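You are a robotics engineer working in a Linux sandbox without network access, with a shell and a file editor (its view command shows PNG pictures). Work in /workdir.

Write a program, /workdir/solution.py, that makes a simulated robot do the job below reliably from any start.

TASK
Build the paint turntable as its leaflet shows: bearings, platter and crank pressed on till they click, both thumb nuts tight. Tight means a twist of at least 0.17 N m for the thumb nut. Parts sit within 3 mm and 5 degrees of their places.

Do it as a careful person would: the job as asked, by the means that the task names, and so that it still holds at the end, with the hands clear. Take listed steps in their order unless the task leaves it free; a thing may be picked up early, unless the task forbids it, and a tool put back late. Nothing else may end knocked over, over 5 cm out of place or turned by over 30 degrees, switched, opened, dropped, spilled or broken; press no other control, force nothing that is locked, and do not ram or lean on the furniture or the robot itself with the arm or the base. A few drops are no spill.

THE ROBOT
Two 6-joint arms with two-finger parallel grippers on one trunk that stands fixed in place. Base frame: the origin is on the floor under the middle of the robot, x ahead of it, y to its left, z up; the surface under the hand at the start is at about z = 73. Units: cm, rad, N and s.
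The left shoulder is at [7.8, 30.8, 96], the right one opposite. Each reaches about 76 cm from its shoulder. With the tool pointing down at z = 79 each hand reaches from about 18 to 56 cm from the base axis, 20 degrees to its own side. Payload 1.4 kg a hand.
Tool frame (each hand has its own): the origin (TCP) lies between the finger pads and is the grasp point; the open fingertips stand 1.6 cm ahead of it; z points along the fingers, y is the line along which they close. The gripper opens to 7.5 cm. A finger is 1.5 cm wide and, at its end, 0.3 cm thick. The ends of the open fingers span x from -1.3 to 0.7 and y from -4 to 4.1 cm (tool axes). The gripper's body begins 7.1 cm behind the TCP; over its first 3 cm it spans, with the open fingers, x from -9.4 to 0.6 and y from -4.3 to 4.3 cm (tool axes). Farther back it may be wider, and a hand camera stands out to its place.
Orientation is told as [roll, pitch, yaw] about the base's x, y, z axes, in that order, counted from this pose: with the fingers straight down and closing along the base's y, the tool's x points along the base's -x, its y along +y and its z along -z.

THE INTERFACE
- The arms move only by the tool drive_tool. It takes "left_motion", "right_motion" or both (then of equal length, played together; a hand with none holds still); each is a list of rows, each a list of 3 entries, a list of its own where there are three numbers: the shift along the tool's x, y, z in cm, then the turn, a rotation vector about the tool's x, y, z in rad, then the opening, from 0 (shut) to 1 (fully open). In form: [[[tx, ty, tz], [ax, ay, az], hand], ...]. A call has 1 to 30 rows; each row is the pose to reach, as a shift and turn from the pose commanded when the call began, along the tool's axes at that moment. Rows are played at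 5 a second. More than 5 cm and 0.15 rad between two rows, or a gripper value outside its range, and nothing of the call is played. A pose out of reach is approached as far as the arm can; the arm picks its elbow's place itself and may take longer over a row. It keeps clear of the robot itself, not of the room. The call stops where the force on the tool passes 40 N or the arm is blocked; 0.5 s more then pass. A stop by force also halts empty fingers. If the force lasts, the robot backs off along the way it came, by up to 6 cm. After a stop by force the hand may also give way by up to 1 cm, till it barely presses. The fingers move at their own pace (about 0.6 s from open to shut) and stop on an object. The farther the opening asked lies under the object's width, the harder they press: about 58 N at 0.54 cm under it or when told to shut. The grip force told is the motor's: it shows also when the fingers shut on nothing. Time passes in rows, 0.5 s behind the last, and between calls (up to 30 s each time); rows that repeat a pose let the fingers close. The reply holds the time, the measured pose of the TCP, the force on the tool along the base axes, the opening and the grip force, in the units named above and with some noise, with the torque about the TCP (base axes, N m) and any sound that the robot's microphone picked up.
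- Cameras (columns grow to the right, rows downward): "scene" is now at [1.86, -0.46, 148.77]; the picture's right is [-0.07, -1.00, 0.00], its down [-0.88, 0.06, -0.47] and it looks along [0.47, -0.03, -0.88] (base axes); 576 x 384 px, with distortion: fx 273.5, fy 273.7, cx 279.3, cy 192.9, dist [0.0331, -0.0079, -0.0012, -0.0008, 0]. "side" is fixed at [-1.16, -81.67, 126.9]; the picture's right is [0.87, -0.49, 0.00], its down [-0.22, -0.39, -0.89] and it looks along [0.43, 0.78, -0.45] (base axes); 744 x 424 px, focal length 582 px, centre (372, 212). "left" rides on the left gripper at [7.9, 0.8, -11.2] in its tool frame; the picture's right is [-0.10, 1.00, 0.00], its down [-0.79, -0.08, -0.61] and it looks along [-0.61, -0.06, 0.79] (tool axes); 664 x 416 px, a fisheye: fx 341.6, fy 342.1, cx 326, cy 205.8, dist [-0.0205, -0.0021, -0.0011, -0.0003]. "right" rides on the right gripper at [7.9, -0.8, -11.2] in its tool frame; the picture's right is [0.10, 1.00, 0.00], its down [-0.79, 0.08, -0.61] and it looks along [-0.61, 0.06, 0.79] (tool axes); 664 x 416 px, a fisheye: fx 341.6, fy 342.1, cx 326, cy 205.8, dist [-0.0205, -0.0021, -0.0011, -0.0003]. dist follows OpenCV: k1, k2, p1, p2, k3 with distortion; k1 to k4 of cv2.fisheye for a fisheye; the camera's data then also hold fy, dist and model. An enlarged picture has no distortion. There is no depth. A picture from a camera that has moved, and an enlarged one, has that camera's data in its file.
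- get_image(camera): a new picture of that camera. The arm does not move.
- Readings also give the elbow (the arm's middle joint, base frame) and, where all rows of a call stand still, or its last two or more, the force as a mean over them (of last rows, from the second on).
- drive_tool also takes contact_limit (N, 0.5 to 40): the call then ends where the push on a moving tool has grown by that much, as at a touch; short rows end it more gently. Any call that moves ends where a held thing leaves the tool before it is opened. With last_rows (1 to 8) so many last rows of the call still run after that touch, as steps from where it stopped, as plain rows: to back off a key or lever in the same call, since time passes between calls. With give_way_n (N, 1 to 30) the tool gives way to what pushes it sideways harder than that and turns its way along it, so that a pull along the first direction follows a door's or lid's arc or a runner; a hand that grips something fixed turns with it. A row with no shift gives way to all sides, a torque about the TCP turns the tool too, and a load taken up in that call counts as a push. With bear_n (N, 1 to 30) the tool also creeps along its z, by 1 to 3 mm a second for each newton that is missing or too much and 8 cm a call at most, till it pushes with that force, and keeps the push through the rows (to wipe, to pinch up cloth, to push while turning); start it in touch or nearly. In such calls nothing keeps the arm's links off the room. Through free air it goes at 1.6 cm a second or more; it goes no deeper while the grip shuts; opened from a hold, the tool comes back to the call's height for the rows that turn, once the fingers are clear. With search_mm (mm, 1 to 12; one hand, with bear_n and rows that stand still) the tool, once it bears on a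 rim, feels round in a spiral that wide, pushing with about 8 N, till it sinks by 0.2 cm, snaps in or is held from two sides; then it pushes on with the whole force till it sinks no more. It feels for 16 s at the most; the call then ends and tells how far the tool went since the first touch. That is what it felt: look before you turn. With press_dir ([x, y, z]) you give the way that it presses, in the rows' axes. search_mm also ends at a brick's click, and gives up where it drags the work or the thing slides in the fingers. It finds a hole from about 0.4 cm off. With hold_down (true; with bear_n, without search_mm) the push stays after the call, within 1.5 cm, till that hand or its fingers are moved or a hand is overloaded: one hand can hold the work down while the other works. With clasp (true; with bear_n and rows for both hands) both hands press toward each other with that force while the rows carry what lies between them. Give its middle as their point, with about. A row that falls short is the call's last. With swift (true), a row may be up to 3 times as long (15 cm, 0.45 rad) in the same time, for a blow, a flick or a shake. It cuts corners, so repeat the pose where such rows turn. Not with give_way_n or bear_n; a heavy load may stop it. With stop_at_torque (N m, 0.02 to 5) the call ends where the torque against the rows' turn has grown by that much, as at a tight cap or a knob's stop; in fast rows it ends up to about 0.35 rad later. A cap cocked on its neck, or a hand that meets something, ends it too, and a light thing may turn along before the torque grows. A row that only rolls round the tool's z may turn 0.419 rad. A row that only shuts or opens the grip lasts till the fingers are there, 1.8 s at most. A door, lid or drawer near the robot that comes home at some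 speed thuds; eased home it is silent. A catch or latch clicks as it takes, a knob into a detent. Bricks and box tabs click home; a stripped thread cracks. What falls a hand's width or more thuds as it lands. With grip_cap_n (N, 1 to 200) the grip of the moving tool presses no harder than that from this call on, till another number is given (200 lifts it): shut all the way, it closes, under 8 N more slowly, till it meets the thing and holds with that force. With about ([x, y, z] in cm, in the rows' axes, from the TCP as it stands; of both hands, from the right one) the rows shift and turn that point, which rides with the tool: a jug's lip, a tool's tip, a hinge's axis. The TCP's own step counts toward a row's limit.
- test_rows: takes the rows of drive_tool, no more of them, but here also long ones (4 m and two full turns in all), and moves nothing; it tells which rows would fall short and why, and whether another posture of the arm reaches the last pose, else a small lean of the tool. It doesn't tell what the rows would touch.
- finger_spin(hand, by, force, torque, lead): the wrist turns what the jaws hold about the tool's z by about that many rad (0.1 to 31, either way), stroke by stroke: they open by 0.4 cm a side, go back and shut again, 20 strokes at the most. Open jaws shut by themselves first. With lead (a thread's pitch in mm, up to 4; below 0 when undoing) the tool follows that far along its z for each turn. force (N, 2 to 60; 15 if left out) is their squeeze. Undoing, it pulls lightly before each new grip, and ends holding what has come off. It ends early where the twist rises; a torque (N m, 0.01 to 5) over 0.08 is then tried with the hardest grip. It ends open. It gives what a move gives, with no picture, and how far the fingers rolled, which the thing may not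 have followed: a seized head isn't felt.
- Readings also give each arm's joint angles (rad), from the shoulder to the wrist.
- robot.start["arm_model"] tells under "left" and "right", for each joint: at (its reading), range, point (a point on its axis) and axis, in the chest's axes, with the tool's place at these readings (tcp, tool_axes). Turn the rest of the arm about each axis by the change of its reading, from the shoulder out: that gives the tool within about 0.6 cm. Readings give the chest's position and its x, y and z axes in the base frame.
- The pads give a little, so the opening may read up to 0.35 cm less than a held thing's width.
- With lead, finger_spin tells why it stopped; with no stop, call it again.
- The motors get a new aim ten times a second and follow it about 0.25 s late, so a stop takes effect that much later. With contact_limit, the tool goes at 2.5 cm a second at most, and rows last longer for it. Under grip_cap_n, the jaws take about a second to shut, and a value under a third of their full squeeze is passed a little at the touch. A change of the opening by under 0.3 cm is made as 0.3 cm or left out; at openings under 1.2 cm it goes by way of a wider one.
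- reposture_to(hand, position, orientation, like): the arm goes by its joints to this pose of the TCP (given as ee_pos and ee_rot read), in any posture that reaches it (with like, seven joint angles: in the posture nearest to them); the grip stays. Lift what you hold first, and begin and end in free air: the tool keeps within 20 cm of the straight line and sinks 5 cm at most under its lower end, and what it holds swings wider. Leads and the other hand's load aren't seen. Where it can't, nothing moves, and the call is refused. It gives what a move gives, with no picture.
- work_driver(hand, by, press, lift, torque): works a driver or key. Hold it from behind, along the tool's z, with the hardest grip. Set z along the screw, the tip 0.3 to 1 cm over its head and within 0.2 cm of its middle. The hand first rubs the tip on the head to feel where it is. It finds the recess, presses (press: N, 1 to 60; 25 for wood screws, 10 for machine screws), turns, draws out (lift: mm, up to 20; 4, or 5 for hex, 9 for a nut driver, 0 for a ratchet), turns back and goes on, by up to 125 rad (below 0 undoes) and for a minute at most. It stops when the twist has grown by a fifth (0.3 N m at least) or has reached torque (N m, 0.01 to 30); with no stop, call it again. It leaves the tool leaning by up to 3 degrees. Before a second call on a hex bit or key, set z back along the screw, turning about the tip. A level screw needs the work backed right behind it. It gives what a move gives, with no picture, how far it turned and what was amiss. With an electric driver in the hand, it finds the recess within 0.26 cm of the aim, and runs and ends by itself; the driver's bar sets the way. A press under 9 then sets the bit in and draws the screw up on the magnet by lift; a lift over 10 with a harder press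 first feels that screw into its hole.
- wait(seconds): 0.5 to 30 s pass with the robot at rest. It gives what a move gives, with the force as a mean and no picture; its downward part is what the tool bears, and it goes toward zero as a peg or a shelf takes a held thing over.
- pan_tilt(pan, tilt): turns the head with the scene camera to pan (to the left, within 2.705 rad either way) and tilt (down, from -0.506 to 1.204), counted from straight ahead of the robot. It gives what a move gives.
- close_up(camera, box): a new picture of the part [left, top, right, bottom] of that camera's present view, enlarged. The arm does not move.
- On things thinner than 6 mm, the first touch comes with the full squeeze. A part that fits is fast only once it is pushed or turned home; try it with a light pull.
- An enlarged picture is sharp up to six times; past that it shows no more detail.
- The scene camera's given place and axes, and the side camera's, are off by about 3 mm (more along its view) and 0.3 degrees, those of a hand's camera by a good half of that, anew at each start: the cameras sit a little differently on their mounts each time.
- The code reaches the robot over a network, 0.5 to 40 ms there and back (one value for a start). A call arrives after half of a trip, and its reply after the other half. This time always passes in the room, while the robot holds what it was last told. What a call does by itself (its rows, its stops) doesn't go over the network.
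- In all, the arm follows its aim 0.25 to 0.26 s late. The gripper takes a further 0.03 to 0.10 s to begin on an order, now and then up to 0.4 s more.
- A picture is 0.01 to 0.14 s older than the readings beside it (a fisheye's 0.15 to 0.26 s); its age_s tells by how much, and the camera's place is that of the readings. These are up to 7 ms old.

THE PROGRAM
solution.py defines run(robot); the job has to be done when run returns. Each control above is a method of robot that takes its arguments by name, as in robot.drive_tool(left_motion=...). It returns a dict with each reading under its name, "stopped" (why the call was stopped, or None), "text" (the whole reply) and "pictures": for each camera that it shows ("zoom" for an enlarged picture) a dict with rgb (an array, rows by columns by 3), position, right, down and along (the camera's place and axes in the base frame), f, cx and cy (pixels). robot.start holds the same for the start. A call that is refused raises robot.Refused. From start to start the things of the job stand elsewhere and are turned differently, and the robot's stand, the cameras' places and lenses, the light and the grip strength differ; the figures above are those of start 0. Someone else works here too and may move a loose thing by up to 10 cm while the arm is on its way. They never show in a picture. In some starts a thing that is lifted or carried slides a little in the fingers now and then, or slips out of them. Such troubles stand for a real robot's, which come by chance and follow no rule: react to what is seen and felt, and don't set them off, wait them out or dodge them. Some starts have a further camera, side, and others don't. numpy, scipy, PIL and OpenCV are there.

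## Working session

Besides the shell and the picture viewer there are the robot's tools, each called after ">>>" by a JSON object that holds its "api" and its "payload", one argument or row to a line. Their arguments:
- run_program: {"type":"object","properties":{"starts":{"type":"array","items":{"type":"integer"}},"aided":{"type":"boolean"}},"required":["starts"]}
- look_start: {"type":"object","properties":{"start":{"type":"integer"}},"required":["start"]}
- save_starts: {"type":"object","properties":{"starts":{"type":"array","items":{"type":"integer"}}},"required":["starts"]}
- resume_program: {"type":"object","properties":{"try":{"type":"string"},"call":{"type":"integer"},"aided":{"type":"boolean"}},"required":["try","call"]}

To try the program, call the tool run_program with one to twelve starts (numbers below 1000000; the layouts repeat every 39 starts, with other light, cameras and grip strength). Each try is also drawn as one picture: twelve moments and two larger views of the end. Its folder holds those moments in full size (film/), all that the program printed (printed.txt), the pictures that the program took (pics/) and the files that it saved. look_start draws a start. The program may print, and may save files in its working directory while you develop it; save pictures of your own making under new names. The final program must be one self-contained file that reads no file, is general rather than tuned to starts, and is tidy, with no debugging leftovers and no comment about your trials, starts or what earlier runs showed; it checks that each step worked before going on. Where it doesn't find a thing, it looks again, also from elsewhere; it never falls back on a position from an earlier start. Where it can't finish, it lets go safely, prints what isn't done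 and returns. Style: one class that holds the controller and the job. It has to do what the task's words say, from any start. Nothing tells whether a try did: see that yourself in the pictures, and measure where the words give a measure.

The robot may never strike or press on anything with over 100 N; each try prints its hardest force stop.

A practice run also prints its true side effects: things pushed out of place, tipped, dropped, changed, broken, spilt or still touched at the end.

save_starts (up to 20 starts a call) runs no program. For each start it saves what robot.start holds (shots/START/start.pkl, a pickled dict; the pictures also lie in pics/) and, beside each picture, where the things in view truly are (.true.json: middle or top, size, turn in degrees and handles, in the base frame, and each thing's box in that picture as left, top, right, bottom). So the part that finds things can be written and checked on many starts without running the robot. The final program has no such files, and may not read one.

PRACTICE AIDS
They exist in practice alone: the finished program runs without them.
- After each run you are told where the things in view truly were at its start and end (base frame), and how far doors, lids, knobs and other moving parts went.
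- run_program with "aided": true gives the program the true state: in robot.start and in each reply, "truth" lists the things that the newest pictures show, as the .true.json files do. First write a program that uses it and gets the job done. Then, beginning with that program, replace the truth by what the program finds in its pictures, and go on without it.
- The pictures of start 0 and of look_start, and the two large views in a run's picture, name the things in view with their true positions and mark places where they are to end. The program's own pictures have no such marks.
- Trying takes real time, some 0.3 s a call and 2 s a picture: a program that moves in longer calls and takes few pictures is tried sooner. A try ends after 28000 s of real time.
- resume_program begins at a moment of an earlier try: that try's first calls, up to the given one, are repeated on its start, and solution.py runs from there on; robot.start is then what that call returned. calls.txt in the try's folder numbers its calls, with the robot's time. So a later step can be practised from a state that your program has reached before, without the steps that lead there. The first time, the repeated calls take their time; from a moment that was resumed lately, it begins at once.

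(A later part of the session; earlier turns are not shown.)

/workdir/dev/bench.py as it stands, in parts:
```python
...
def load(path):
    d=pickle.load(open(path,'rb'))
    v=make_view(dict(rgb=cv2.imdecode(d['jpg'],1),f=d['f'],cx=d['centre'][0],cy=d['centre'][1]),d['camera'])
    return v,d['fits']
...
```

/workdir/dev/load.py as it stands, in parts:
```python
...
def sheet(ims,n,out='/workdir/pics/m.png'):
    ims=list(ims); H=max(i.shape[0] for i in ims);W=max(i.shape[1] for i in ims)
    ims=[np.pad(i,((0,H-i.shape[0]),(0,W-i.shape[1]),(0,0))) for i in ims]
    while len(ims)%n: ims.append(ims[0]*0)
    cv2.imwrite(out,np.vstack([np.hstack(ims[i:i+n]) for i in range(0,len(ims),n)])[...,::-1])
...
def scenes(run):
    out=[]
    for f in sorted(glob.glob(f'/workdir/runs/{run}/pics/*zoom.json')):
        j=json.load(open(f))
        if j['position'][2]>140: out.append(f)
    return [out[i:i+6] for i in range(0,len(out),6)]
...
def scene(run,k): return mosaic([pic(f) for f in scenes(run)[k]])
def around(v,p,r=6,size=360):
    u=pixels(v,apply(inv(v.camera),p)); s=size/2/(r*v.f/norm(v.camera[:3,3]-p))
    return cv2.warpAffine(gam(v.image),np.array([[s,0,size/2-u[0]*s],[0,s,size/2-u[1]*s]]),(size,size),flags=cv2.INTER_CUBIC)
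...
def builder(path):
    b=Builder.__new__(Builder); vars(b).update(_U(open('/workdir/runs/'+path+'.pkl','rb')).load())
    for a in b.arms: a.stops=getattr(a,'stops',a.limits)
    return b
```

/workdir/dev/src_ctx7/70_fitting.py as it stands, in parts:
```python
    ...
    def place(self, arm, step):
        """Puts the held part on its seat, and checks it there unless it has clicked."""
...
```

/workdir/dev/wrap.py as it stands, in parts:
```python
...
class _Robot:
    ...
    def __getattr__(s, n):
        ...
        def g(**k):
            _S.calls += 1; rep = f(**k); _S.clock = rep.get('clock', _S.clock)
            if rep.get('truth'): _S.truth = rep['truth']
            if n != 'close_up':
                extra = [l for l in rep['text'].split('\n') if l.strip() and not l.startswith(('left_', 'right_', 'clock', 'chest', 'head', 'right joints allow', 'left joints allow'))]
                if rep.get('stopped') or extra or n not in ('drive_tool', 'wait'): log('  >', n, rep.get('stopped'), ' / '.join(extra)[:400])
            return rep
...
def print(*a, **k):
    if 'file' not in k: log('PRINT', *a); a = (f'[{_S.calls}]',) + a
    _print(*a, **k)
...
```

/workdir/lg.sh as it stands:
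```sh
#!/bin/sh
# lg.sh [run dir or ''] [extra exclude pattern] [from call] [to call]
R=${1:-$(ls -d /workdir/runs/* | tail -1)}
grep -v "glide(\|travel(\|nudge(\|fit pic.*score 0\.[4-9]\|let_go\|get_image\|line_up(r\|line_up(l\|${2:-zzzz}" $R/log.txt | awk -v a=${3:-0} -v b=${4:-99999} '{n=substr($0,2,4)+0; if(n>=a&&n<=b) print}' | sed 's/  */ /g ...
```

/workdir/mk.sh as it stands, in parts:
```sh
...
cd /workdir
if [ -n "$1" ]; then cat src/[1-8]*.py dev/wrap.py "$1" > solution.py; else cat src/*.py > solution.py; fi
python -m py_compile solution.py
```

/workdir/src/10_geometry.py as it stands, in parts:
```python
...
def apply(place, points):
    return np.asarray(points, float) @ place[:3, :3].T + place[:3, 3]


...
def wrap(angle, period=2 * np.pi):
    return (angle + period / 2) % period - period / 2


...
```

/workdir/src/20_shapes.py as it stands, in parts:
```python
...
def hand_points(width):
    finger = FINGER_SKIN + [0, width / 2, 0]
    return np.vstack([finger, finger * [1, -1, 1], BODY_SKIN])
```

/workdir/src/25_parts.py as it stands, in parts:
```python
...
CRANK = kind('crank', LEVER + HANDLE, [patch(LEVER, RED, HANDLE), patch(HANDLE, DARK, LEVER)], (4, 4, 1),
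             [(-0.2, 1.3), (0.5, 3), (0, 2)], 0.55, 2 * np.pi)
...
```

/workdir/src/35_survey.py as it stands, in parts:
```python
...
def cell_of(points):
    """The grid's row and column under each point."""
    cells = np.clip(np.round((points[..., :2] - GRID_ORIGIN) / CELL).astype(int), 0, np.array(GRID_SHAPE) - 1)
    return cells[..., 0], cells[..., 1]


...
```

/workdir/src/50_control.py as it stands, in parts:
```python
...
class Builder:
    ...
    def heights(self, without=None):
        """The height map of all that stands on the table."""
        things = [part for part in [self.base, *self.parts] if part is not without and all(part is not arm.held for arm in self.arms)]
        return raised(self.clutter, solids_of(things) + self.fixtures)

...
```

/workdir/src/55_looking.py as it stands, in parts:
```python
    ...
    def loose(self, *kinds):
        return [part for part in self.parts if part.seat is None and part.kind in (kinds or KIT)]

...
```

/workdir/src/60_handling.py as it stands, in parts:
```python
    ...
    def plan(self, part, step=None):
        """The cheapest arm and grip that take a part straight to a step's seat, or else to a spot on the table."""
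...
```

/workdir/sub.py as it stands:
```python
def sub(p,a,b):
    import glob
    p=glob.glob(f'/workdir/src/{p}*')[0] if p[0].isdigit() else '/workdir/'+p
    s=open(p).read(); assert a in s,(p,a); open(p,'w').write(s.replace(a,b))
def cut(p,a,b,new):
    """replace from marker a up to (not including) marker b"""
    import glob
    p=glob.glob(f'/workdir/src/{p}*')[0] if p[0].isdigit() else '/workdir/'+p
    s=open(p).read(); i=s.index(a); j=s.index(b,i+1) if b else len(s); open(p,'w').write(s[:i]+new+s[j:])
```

View /workdir/pics/m.png

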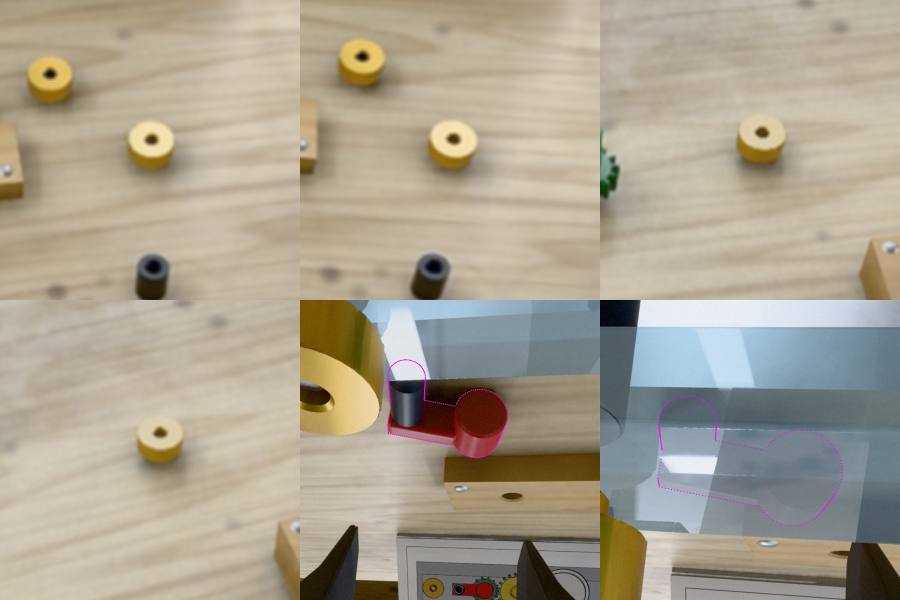

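```bash
cd /workdir && ./lg.sh runs/039_start14 "collect\|pan_tilt\|reposture\|anchor\|survey(" 1020 1112 | cut -c1-150 | head -48; grep "pick(" runs/039_start14/log.txt | tail -6 | sed 's/  */ /g'
```

```text
[1023 1472.1] CHECKPOINT 1023
[1023 1472.1] carry_out(crank)
[1023 1472.1] fetch(crank)
[1023 1472.1] set_aside([crank], crank)
[1023 1472.1] pick(right crank c63.3 w4.5 o6.3 tilt24 at [43.26 -40.73 74.04] lean 92)
[1031 1483.9] close_in(right, [42.39 -39.65 73.81], 0.50)
[1040 1494.3] lower(right, 2.86) tcp [42.48 -39.14 77.46] w 6.17 F [0.8, 0.4, 16.8]
[1049 1504.8] lower(right, 2.81) tcp [42.67 -39.25 77.38] w 6.17 F [1.8, 0.7, 16.2]
[1058 1515.3] lower(right, 2.77) tcp [42.74 -39.25 77.36] w 6.19 F [-0.4, 0.2, 17.1]
[1058 1515.3] =close_in w 6.19 F [-0.4, 0.2, 17.1] d(mm) [-0.51 -0.4 25.52]
[1059 1516.1] > drive_tool stopped in row 2 (right hand): the force on the tool passed its limit at 40 N (the readings are from after the stop); the c
[1059 1516.1] !! pick Setback the right arm stopped: stopped in row 2 (right hand): the force on the tool passed its limit at 40 N (the readings are f
[1059 1516.1] PRINT Setback: the right arm stopped: stopped in row 2 (right hand): the force on the tool passed its limit at 40 N (the readings are fr
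[1059 1516.1] free_hands()
[1060 1517.4] > drive_tool None stops so far: 1, the hardest at 40 N
[1061 1519.8] > drive_tool None stops so far: 1, the hardest at 40 N
[1062 1520.8] > wait None stops so far: 1, the hardest at 40 N
[1064 1526.5] > drive_tool None stops so far: 1, the hardest at 40 N
[1071 1527.6] =survey missing base [44.53 -21.1 74.6 ] -105.0
[1071 1527.6] carry_out(crank)
[1071 1527.6] fetch(crank)
[1071 1527.6] set_aside([crank], crank)
[1071 1527.6] pick(right crank c62.3 w4.5 o6.3 tilt24 at [43.18 -40.75 74.01] lean 90)
[1072 1538.4] > drive_tool None stops so far: 1, the hardest at 40 N
[1073 1539.4] > wait None stops so far: 1, the hardest at 40 N
[1075 1541.8] > drive_tool None stops so far: 1, the hardest at 40 N
[1076 1542.8] > wait None stops so far: 1, the hardest at 40 N
[1078 1544.8] > drive_tool None stops so far: 1, the hardest at 40 N
[1078 1544.8] close_in(right, [42.3 -39.6 73.84], 0.50)
[1079 1546.2] > drive_tool None stops so far: 1, the hardest at 40 N
[1080 1547.1] > drive_tool None stops so far: 1, the hardest at 40 N
[1081 1548.0] > drive_tool None stops so far: 1, the hardest at 40 N
[1082 1548.9] > drive_tool None stops so far: 1, the hardest at 40 N
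[1083 1549.9] > drive_tool None stops so far: 1, the hardest at 40 N
[1084 1551.0] > drive_tool None stops so far: 1, the hardest at 40 N
[1085 1552.1] > drive_tool None stops so far: 1, the hardest at 40 N
[1086 1553.2] > drive_tool None stops so far: 1, the hardest at 40 N
[1087 1555.8] > drive_tool None stops so far: 1, the hardest at 40 N
[1087 1555.8] lower(right, 2.47) tcp [42.1 -38.92 77.01] w 6.26 F [-3.1, 2.2, 13.3]
[1088 1557.1] > drive_tool None stops so far: 1, the hardest at 40 N
[1089 1558.1] > drive_tool None stops so far: 1, the hardest at 40 N
[1090 1559.0] > drive_tool None stops so far: 1, the hardest at 40 N
[1091 1560.0] > drive_tool None stops so far: 1, the hardest at 40 N
[1092 1561.1] > drive_tool None stops so far: 1, the hardest at 40 N
[1093 1562.0] > drive_tool None stops so far: 1, the hardest at 40 N
[1094 1563.1] > drive_tool None stops so far: 1, the hardest at 40 N
[1095 1564.2] > drive_tool None stops so far: 1, the hardest at 40 N
[1096 1566.6] > drive_tool None stops so far: 1, the hardest at 40 N
[1023 1472.1] pick(right crank c63.3 w4.5 o6.3 tilt24 at [ 43.26 -40.73 74.04] lean 92)
[1071 1527.6] pick(right crank c62.3 w4.5 o6.3 tilt24 at [ 43.18 -40.75 74.01] lean 90)
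[1119 1591.2] pick(right crank c57.2 w4.5 o6.3 tilt28 at [ 42.59 -40.8 74.02] lean 91)
[1168 1655.8] pick(right crank c55.9 w4.5 o6.3 tilt28 at [ 43.98 -40.87 74.05] lean 92)
[1218 1727.1] pick(right crank c62.3 w4.5 o6.3 tilt40 at [ 40.4 -39.37 74.01] lean 90)
[1269 1790.6] pick(right crank c1.2 w4.5 o6.3 tilt0 at [ 42.01 -33.73 73. ] lean 0)
```

```bash
cd /workdir && cat > dev/t39.py <<'E'
exec(open('/workdir/dev/load.py').read())
b=builder('039_start14/ck1023'); c=b.loose(CRANK)[0]
v=scene('039_start14',len(scenes('039_start14'))-6)
h=b.heights(c); im=cv2.applyColorMap(np.clip(h*25,0,255).astype(np.uint8),cv2.COLORMAP_JET)[...,::-1].copy()
p=b.plan(c); print(p.cost,p.tool)
for q in apply(p.tool,hand_points(p.opening)):
    if q[2]<84: r,cc=cell_of(q); im[r,cc]=255
r,cc=cell_of(c.place[:3,3]); im=cv2.resize(im[r-60:r+60,cc-60:cc+60][::-1,::-1],(500,500),interpolation=0)
sheet([around(v,c.place[:3,3],12,500),im,cv2.resize(cv2.imread('/workdir/runs/039_start14/v1030.jpg')[...,::-1],(500,500))],3)
E
ls runs/039_start14/v10[23]*jpg; python dev/t39.py; sed -i 's/"right joints allow"/&/' dev/wrap.py; python - <<'E'
from sub import *
sub('dev/wrap.py', "'right joints allow',", "'stops so far', 'right joints allow',")
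E
```

```text
runs/039_start14/v1026.jpg
runs/039_start14/v103.jpg
runs/039_start14/v1030.jpg
63.254241990021015 [[ -0.57  -0.79  -0.25  43.09]
 [ -0.72   0.62  -0.32 -38.97]
 [  0.41   0.    -0.91  74.91]
 [  0.     0.     0.     1.  ]]
```

View /workdir/pics/m.png

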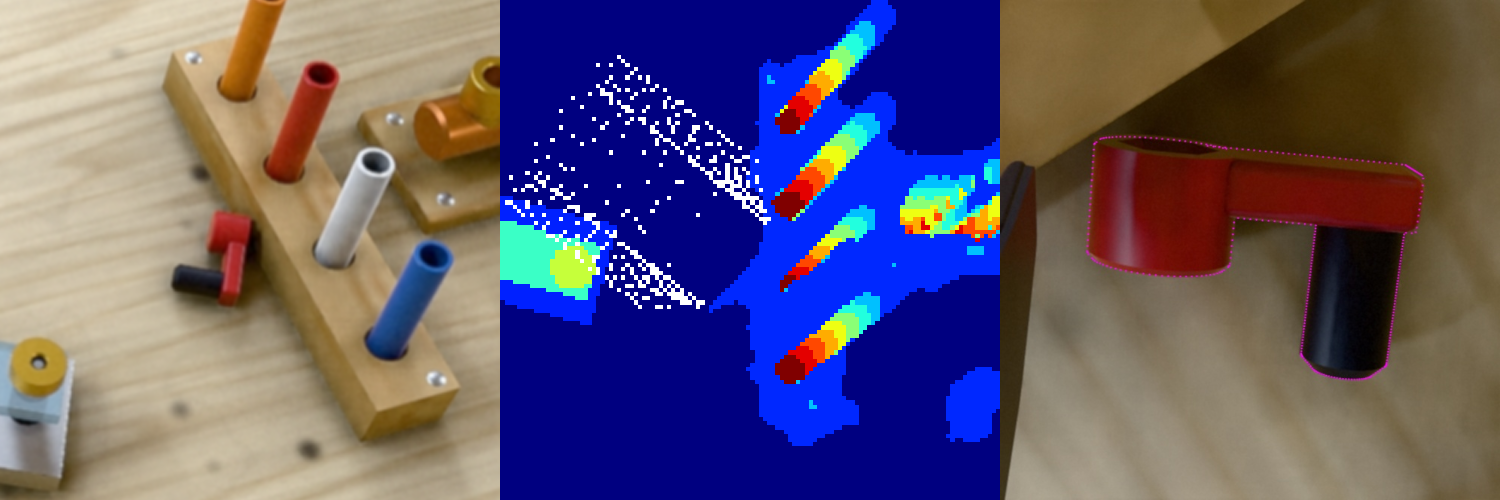

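```bash
cd /workdir && ls && wc -l src/* && cat mk.sh
```

```text
__pycache__
dev
lg.sh
mk.sh
mont.py
pics
runs
sheet.py
shots
solution.py
src
start0
sub.py
summ.py
summ2.py
   181 src/10_geometry.py
    58 src/20_shapes.py
    88 src/25_parts.py
   234 src/30_vision.py
   181 src/35_survey.py
   167 src/40_planning.py
   204 src/50_control.py
   128 src/55_looking.py
   235 src/60_handling.py
    86 src/65_placing.py
   152 src/70_fitting.py
    65 src/75_nuts.py
    68 src/80_job.py
     4 src/90_run.py
  1851 total
#!/bin/sh
# mk.sh [dev script]: builds solution.py from src (with the dev wrapper and script if one is given)
cd /workdir
if [ -n "$1" ]; then cat src/[1-8]*.py dev/wrap.py "$1" > solution.py; else cat src/*.py > solution.py; fi
python -m py_compile solution.py
```

```bash
cd /workdir && cat src/10_geometry* src/20_shapes* src/25_parts*
```

```text
"""Builds the paint turntable: bearings, gears, sleeves, cover, thumb nuts, platter and crank.

Units are cm, rad, N and s. A pose is a 4 x 4 matrix; a shape is a list of convex pieces, each an array of corners.
"""
from types import SimpleNamespace

import cv2
import numpy as np
from scipy.optimize import least_squares
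from scipy.spatial import ConvexHull
from scipy.spatial.transform import Rotation

DEG = np.pi / 180
TABLE = 73.0
UP = np.array([0.0, 0.0, 1.0])
FULL_GRIP = 200
PAD = np.array([0.1, 0, 1.15])  # the middle of the grip, in the tool's frame
JOINTS = [0, 1, 3, 4, 5, 6]
PARK = np.array([-1.35, 0.05, 1.8, 1.15, np.pi / 2, 0])
STIFFNESS = np.array([8000, 8000, 8000, 1000, 1000, 1000.0])
inv = np.linalg.inv
norm = np.linalg.norm


# ---------------------------------------------------------------- poses

def pose(shift=(0, 0, 0), turn=(0, 0, 0)):
    """The pose with this origin and this rotation vector."""
    result = np.eye(4)
    result[:3, :3] = cv2.Rodrigues(np.asarray(turn, float))[0]
    result[:3, 3] = shift
    return result


def spin(angle):
    return pose(turn=(0, 0, angle))


def lifted(place, height):
    return pose((0, 0, height)) @ place


def twist(place):
    """Origin and rotation vector of a pose, as six numbers."""
    return np.r_[place[:3, 3], Rotation.from_matrix(place[:3, :3]).as_rotvec()]


def apply(place, points):
    return np.asarray(points, float) @ place[:3, :3].T + place[:3, 3]


def carried(places, points):
    """The same points in each of an array of poses."""
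    places = places.astype(np.float32)
    return points.astype(np.float32) @ places[:, :3, :3].transpose(0, 2, 1) + places[:, None, :3, 3]


def heading(place):
    return np.arctan2(place[1, 0], place[0, 0])


def lean(place):
    """The angle between a pose's z axis and the vertical."""
    return np.arccos(np.clip(place[2, 2], -1, 1))


def wrap(angle, period=2 * np.pi):
    return (angle + period / 2) % period - period / 2


def level(place):
    """A pose set upright where it is."""
    return pose(place[:3, 3]) @ spin(heading(place))


def swung(place):
    """A pose with the same origin and z axis, but not turned about that axis."""
    axis = np.cross(UP, place[:3, 2]) + [1e-12, 0, 0]
    return pose(place[:3, 3], axis / norm(axis) * lean(place))


def between(first, last, count):
    """Poses along the straight line and the shortest turn from one pose to another."""
    shift, turn = last[:3, 3] - first[:3, 3], twist(inv(first) @ last)[3:]
    return np.array([pose(share * shift) @ first @ pose(turn=share * turn) for share in np.linspace(0, 1, count)])


def tool_pose(point, yaw, tilt):
    """Fingers down, then tipped forward by tilt about their closing line, then turned by yaw."""
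    return pose(point) @ spin(yaw) @ pose(turn=(0, np.pi - tilt, 0))


# ---------------------------------------------------------------- the arms' kinematics

def forward(arm, angles):
    """Tool poses and Jacobians for one set of joint angles or an array of them."""
    angles = np.asarray(angles, float)
    link = np.broadcast_to(pose(arm.origin), angles.shape[:-1] + (4, 4))
    axes, points = [], []
    for joint in range(6):
        axes.append(link[..., :3, :3] @ arm.axes[joint])
        points.append(link[..., :3, :3] @ arm.points[joint] + link[..., :3, 3])
        angle = (angles[..., joint] - arm.zero[joint])[..., None, None]
        screw = arm.screws[joint]
        link = link @ (np.eye(4) + np.sin(angle) * screw + (1 - np.cos(angle)) * (screw @ screw))
    tool = link @ arm.tool
    axes, points = np.stack(axes, -1), np.stack(points, -1)
    return tool, np.concatenate([np.cross(axes, tool[..., :3, 3:] - points, axis=-2), axes], -2)


def solve_joints(arm, tools, guess=None, offset=0):
    """Joint readings for an array of tool poses, and how far each set stays inside the joints' ranges.

    offset is what the true angles exceed the readings by.
    """
    tools = np.asarray(tools).reshape(-1, 4, 4)
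    if guess is None:
        wrist = tools[:, :3, 3] - 24 * tools[:, :3, 2] - arm.points[0]
        bearing = np.arctan2(wrist[:, 1], wrist[:, 0])
        yaw = np.arctan2(-tools[:, 0, 1], tools[:, 1, 1])
        angles = np.tile([0, 0.7, 1.7, 0.6, np.pi / 2, 0], (len(tools), 1))
        angles[:, 0] = bearing * arm.axes[0, 2]
        angles[:, 5] = wrap(yaw - bearing) * -arm.axes[0, 2]
    else:
        angles = np.broadcast_to(guess, (len(tools), 6)).copy()
    for _ in range(25):
        now, jacobian = forward(arm, angles + offset)
        turn = Rotation.from_matrix(tools[:, :3, :3] @ now[:, :3, :3].transpose(0, 2, 1)).as_rotvec()
        error = np.c_[tools[:, :3, 3] - now[:, :3, 3], turn]
        if np.abs(error).max() < 1e-5:
            break
        step = np.linalg.solve(jacobian, error[..., None])[..., 0]
        angles += step / np.maximum(1, np.abs(step).max(1, keepdims=True) / 0.35)
        angles[:, 2] = np.maximum(angles[:, 2], 0.3)
    room = np.minimum(angles - arm.limits[:, 0], arm.limits[:, 1] - angles).min(1)
    return angles, np.where(np.abs(error).max(1) < 1e-3, room, -1)


def nearest_joints(arm, tool, guess):
    """The readings within the joints' ranges that come nearest to a pose; its tilt gives way before the pads' place."""
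    def misses(angles):
        return twist(inv(tool @ pose(PAD)) @ forward(arm, angles + arm.offset)[0] @ pose(PAD)) * [1, 1, 1, 2, 2, 2]

    low, high = arm.limits.T
    return least_squares(misses, np.clip(guess, low + 1e-4, high - 1e-4), bounds=(low, high)).x


def make_arm(name, start):
    """The kinematic model and the controller's state of one arm."""
    model, chest = start['arm_model'][name], np.array(start['chest position'])
    axes = np.array(model['axis'])[JOINTS]
    axes /= norm(axes, axis=1, keepdims=True)
    points = np.array(model['point'])[JOINTS] + chest
    screws = np.zeros((6, 4, 4))
    screws[:, :3, :3] = np.cross(np.eye(3), axes[:, None])
    screws[:, :3, 3] = np.cross(points, axes)
    tool = pose(np.array(model['tcp']) + chest, Rotation.from_matrix(np.array(model['tool_axes']).T).as_rotvec())
    limits = np.array(model['range'])[JOINTS] + [0.01, -0.01]
    stops = limits.copy()
    limits[2, 0], stops[2, 0] = 0.42, 0.33  # the elbow is never stretched quite straight
    zero = np.array(model['at'])[JOINTS]
    return SimpleNamespace(name=name, axes=axes, points=points, screws=screws, tool=tool, limits=limits, stops=stops, zero=zero,
                           read=zero.copy(), aim=zero.copy(), origin=np.zeros(3), offset=np.zeros(6), sag=np.zeros(6),
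                           friction=np.array([0.42, 1.35, 0.9, 0.7, 0.7, 0.6]) * DEG,
                           breakaway=np.array([0.8, 2.0, 1.4, 1.15, 1.15, 0.9]) * DEG,
                           opening=7.5, width=7.5, squeeze=FULL_GRIP, mount=None, held=None, grip=None, span=None,
                           clarity=1.0)


def joint_offsets(arm, seen, prior):
    """The offsets that make (readings, pose in the tool's frame) of a level thing agree, and that thing's pose."""
    def placed(values):
        return pose(values[6:9]) @ prior @ spin(values[9])

    def misses(values):
        views = [twist(inv(placed(values)) @ forward(arm, read + values[:6])[0] @ local) for read, local in seen]
        return np.r_[(np.array(views) / [0.2, 0.2, 0.2, 0.012, 0.007, 0.007]).ravel(),
                     values / ([2.5 * DEG] * 6 + [0.4, 0.4, 0.25, 0.008])]

    values = least_squares(misses, np.r_[arm.offset, 0, 0, 0, 0]).x
    return values[:6], placed(values)
# ---------------------------------------------------------------- shapes

def ring(radius, z, x=0.0, corners=40):
    angles = np.arange(corners) * 2 * np.pi / corners
    return np.c_[x + radius * np.cos(angles), radius * np.sin(angles), np.full(corners, float(z))]


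def turned(*profile, x=0.0, corners=40):
    """A convex solid of revolution from (radius, height) pairs."""
    return np.vstack([ring(radius, z, x, corners) for radius, z in profile])


def block(xs, ys, zs):
    return np.array([[x, y, z] for x in xs for y in ys for z in zs], float)


def skin(pieces, spacing):
    """Points spread over the faces of convex pieces."""
    points = []
    for piece in pieces:
        for triangle in piece[ConvexHull(piece).simplices]:
            count = int(norm(triangle - np.roll(triangle, 1, 0), axis=1).max() / spacing) + 1
            shares = np.array([[i, j, count - i - j] for i in range(count + 1) for j in range(count + 1 - i)])
            points.append(shares @ triangle / count)
    points = np.vstack(pieces + points)
    return points[np.unique(np.round(points / spacing), axis=0, return_index=True)[1]]


def patch(pieces, tone, behind=(), within=(), facing=0):
    """An area of one colour: its pieces, the tone that is higher inside than outside, pieces that may hide it,
    openings through which alone it is seen, and 1 or -1 if it is seen only from above or only from below."""
    return SimpleNamespace(pieces=pieces, tone=tone, behind=list(behind), within=list(within), facing=facing)


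BLUE, GREEN, YELLOW = np.array([-1, 0, 1.0]), np.array([-0.5, 1, -0.5]), np.array([0.5, 0.5, -1])
RED, DARK, PALE, ANY = np.array([1, -1.0, 0]), np.full(3, -0.25), np.array([-0.9, 0.1, 1.1]), np.zeros(3)

FINGER = [np.array([[x, y, z] for x, ys, z in corners for y in ys]) for corners in (
    [(0.62, (0, 0.28), 1.6), (-0.52, (0, 0.28), 1.6), (0.63, (0, 0.77), -1.13), (-2.96, (0.07, 0.55), -1.13)],
    [(0.63, (0, 0.77), -1.13), (-2.96, (0.07, 0.55), -1.13), (0.64, (0.19, 2.42), -5.1), (-5, (0.14, 2.2), -5.1)])]
FINGER_WEB = [np.array([[x, y, z] for x, ys, z in corners for y in ys]) for corners in (
    [(-0.58, (0, 0.28), 1.6), (-2.7, (0.1, 0.5), -0.3), (-5, (0.2, 1.0), -2.3), (-5, (0.2, 2.2), -5.1)],
    [(-5, (0.2, 1.0), -2.3), (-9.9, (0.2, 2.0), -4.1), (-9.9, (0.2, 2.4), -7), (0.6, (0.2, 2.4), -7),
     (0.6, (0.2, 2.4), -5.1)])]
PALM = [block((-10, 0.7), (-4.3, 4.3), (-8.6, -5.9)), turned((3.1, -8.6), (4.2, -28), x=-4.4, corners=12)]
CAMERA = [block((7.3, 10.3), (-2.2, 2.2), (-13.8, -10.8)), block((-1, 8), (-1.3, 1.3), (-12.9, -12))]
PLATFORM_EDGE = np.array([15.2, 89.3])
FINGER_SKIN = np.vstack([skin(FINGER[:1], 0.5), skin(FINGER[1:] + FINGER_WEB, 1.2)])
BODY_SKIN = skin(PALM + CAMERA, 2.0)


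def fingers(width):
    return [(piece + [0, width / 2, 0]) * [1, side, 1] for piece in FINGER for side in (1, -1)]


def hand_points(width):
    finger = FINGER_SKIN + [0, width / 2, 0]
    return np.vstack([finger, finger * [1, -1, 1], BODY_SKIN])


# ---------------------------------------------------------------- the kit; each part's origin is the middle of its foot

def gear_pieces(teeth, hexagon):
    pitch = teeth / 10
    tooth = np.array([[pitch + x, side * y, z] for side in (1, -1) for x, y, zs in (
        (-0.28, 0.12, (1.135, 2.02)), (-0.02, 0.133, (1.135, 2.02)), (0.18, 0.043, (1.135, 2.02)),
        (0.095, 0.015, (0.985, 2.17)), (-0.28, 0.025, (0.985, 2.17))) for z in zs])
    pieces = [turned((0.39, 0), (0.49, 0.1), (0.49, 1)), turned((pitch - 0.24, 0.985), (pitch - 0.24, 2.17))]
    if hexagon:
        pieces += [turned((0.59, 2.17), (0.59, 3.35)), turned((0.58, 3.35), (0.58, 4.41), (0.36, 4.68), corners=6)]
    else:
        pieces += [turned((0.59, 2.17), (0.59, 3.15), (0.42, 3.37))]
    return pieces + [apply(spin(2 * np.pi * k / teeth), tooth) for k in range(teeth)]


def kind(name, pieces, patches, spot, colour, least, period=0.0, bulk=None):
    """A sort of part.

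    spot is the length, width and height of the area that shows it up, colour its ranges of yellow, red and dark
    against the table, least the lowest score of a fit that counts as a find, and period the turn after which it
    looks the same (0 if it is round).
    """
    corners = np.vstack(pieces)
    return SimpleNamespace(name=name, pieces=pieces, patches=patches, spot=spot, colour=np.array(colour), least=least,
                           period=period, bulk=bulk or pieces, corners=corners, height=corners[:, 2].max(),
                           middle=(corners.min(0) + corners.max(0)) / 2)


def gear_kind(name, teeth, hexagon, tone, colour):
    pieces = gear_pieces(teeth, hexagon)
    bulk = [turned((teeth / 10 + 0.2, 1), (teeth / 10 + 0.2, 2.17)), turned((0.6, 0), (0.6, 4.68 if hexagon else 3.37))]
    return kind(name, pieces, [patch(pieces, tone)], (teeth / 5, teeth / 5, 1.6), colour, 0.36, 2 * np.pi / teeth, bulk)


POCKETS, STUDS = (-4.265, 0.39, 3.83), (-9.48, 9.48)
GREY, BRASS = [(-0.5, -0.15), (-0.2, 0), (-0.6, 0.15)], [(0.2, 3), (-0.1, 0.32), (-0.5, 1.2)]
PLATE = [block((-11.25, 11.25), (-3, 3), (-1.6, 0))]
POSTS = [turned((0.285, 0), (0.285, 3.82), (0.185, 3.92), x=x, corners=16) for x in STUDS]
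BASE = kind('base', PLATE + POSTS,
            [patch([PLATE[0][1::2]], PALE, POSTS), patch([ring(1.42, 0, x) for x in POCKETS], ANY, POSTS), patch(POSTS, ANY)],
            (22.5, 6, 1.6), GREY, 0.25, 2 * np.pi)
RACE = [turned((1.23, 0), (1.3, 0.07), (1.3, 0.73), (1.23, 0.8))]
BEARING = kind('bearing', RACE, [patch([ring(1.112, 0.8)], RED, facing=1), patch([ring(0.727, 0.8)], -RED, facing=1), patch(RACE, ANY)],
               (2.3, 2.3, 0.8), [(-0.3, 0.6), (0.2, 2), (-0.3, 1)], 0.3)
GEARS = [gear_kind('blue gear', 26, True, BLUE, [(-3, -0.6), (-2, -0.2), (-0.2, 2)]),
         gear_kind('yellow gear', 20, False, YELLOW, [(0.35, 3), (-0.15, 0.2), (-0.5, 1.2)]),
         gear_kind('green gear', 14, True, GREEN, [(-0.45, 1.2), (-3, -0.4), (0, 2)])]
TUBE = [turned((0.74, 0), (0.79, 0.05), (0.79, 1.95), (0.74, 2))]
SLEEVE = kind('sleeve', TUBE, [patch(TUBE, DARK), patch([ring(0.45, 2)], DARK, facing=1)], (1.8, 1.8, 1.2),
              [(-0.7, 0.9), (-0.3, 0.16), (0.45, 3)], 0.42)
PANE = [block((-10.65, 10.65), (-1.59, 1.59), (0, 0.8))]
BORES = [[ring(0.645, z, x) for x in POCKETS] + [ring(0.34, z, x) for x in STUDS] for z in (0.19, 0.66)]
COVER = kind('cover', PANE, [patch(PANE, BLUE), patch(BORES[0], -BLUE, within=BORES[1]), patch(BORES[1], -BLUE, within=BORES[0])],
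             (21.3, 3.4, 1.8), [(-0.6, -0.15), (-0.4, -0.15), (-0.4, 0.4)], 0.25, 2 * np.pi)
KNOB = [turned((1.12, 0.34), (1.2, 0.42), (1.2, 1.32), (1.12, 1.4)), turned((0.74, 0), (0.74, 0.34))]
NUT = kind('thumb nut', KNOB, [patch(KNOB, YELLOW), patch([ring(0.41, 1.4)], ANY, facing=1),
                               patch([ring(0.41, 0)], ANY, facing=-1), patch([ring(0.72, 0)], ANY, facing=-1)],
           (2.5, 2.5, 0.9), BRASS, 0.45)
DISC = [turned((2.73, 1.2), (2.8, 1.27), (2.8, 2.04), (2.74, 2.1)), turned((1.21, 0), (1.24, 0.03), (1.24, 1.2))]
PLATTER = kind('platter', DISC, [patch(DISC, ANY), patch([ring(2.74, 2.1)], PALE - DARK, facing=1),
                                 patch([ring(2.445, 2.1)], DARK, facing=1), patch([ring(2.35, 2.1)], -DARK, facing=1)],
               (5.6, 5.6, 1.8), GREY, 0.24)
LEVER = [turned((0.94, 0), (1, 0.06), (1, 1.54), (0.94, 1.6)),
         np.vstack([block((0.5, 3.46), (-0.58, 0.58), (0, 0.8)), block((0.5, 3.46), (-0.64, 0.64), (0.06, 0.74))])]
HANDLE = [turned((0.63, 0.8), (0.63, 2.82), (0.45, 3), x=2.8)]
CRANK = kind('crank', LEVER + HANDLE, [patch(LEVER, RED, HANDLE), patch(HANDLE, DARK, LEVER)], (4, 4, 1),
             [(-0.2, 1.3), (0.5, 3), (0, 2)], 0.55, 2 * np.pi)
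CLICKING, KEYED = (BEARING, PLATTER, CRANK), (PLATTER, CRANK)
KIT = [BASE, COVER, *GEARS, PLATTER, CRANK, BEARING, BEARING, BEARING, SLEEVE, SLEEVE, NUT, NUT]

# How each part is gripped: the lowest height for the fingertips, the width between the pads, the places along the
# part's x, the headings of the hand (all for a round grip), and the lean from which the part still settles on its foot.
for kinds, floor, width, places, headings, settles in (
        ([BEARING], 0.22, 2.6, [0], None, 45), (GEARS, 2.5, 1.18, [0], None, 45), ([SLEEVE], 0.7, 1.58, [0], None, 22),
        ([COVER], 0.05, 3.2, [0, -2, 2, -4, 4], [0, np.pi], 30), ([NUT], 0.45, 2.4, [0], None, 28),
        ([PLATTER], 1.1, 5.6, [0], None, 25), ([CRANK], 0.35, 4.46, [1.23], [np.pi / 2, -np.pi / 2], 27)):
    for each in kinds:
        each.hold = SimpleNamespace(floor=floor, width=width, places=places, headings=headings, settles=settles * DEG)

# The leaflet: each part with its place along the base, and the heights of its foot when seated and at first touch.
LEAFLET = ([(BEARING, x, -0.5, -0.07) for x in POCKETS] + [(gear, x, -0.5, 0.22) for gear, x in zip(GEARS, POCKETS)]
           + [(SLEEVE, x, 0, 3.8) for x in STUDS] + [(COVER, 0, 2, 3.95)] + [(NUT, x, 2.8, 3.9) for x in STUDS]
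           + [(PLATTER, POCKETS[0], 2.95, 4.1), (CRANK, POCKETS[2], 2.95, 4.1)])
HEXAGON_END = [turned((0.55, 3.3), (0.55, 4.41), (0.33, 4.68), corners=16)]
SHAFT_ENDS = [patch(HEXAGON_END, BLUE), patch([ring(0.59, 3.2)], YELLOW), patch(HEXAGON_END, GREEN)]
COVER_REST = [block((-8, 8), (-2.8, 2.8), (-1.2, 0.3))]
```

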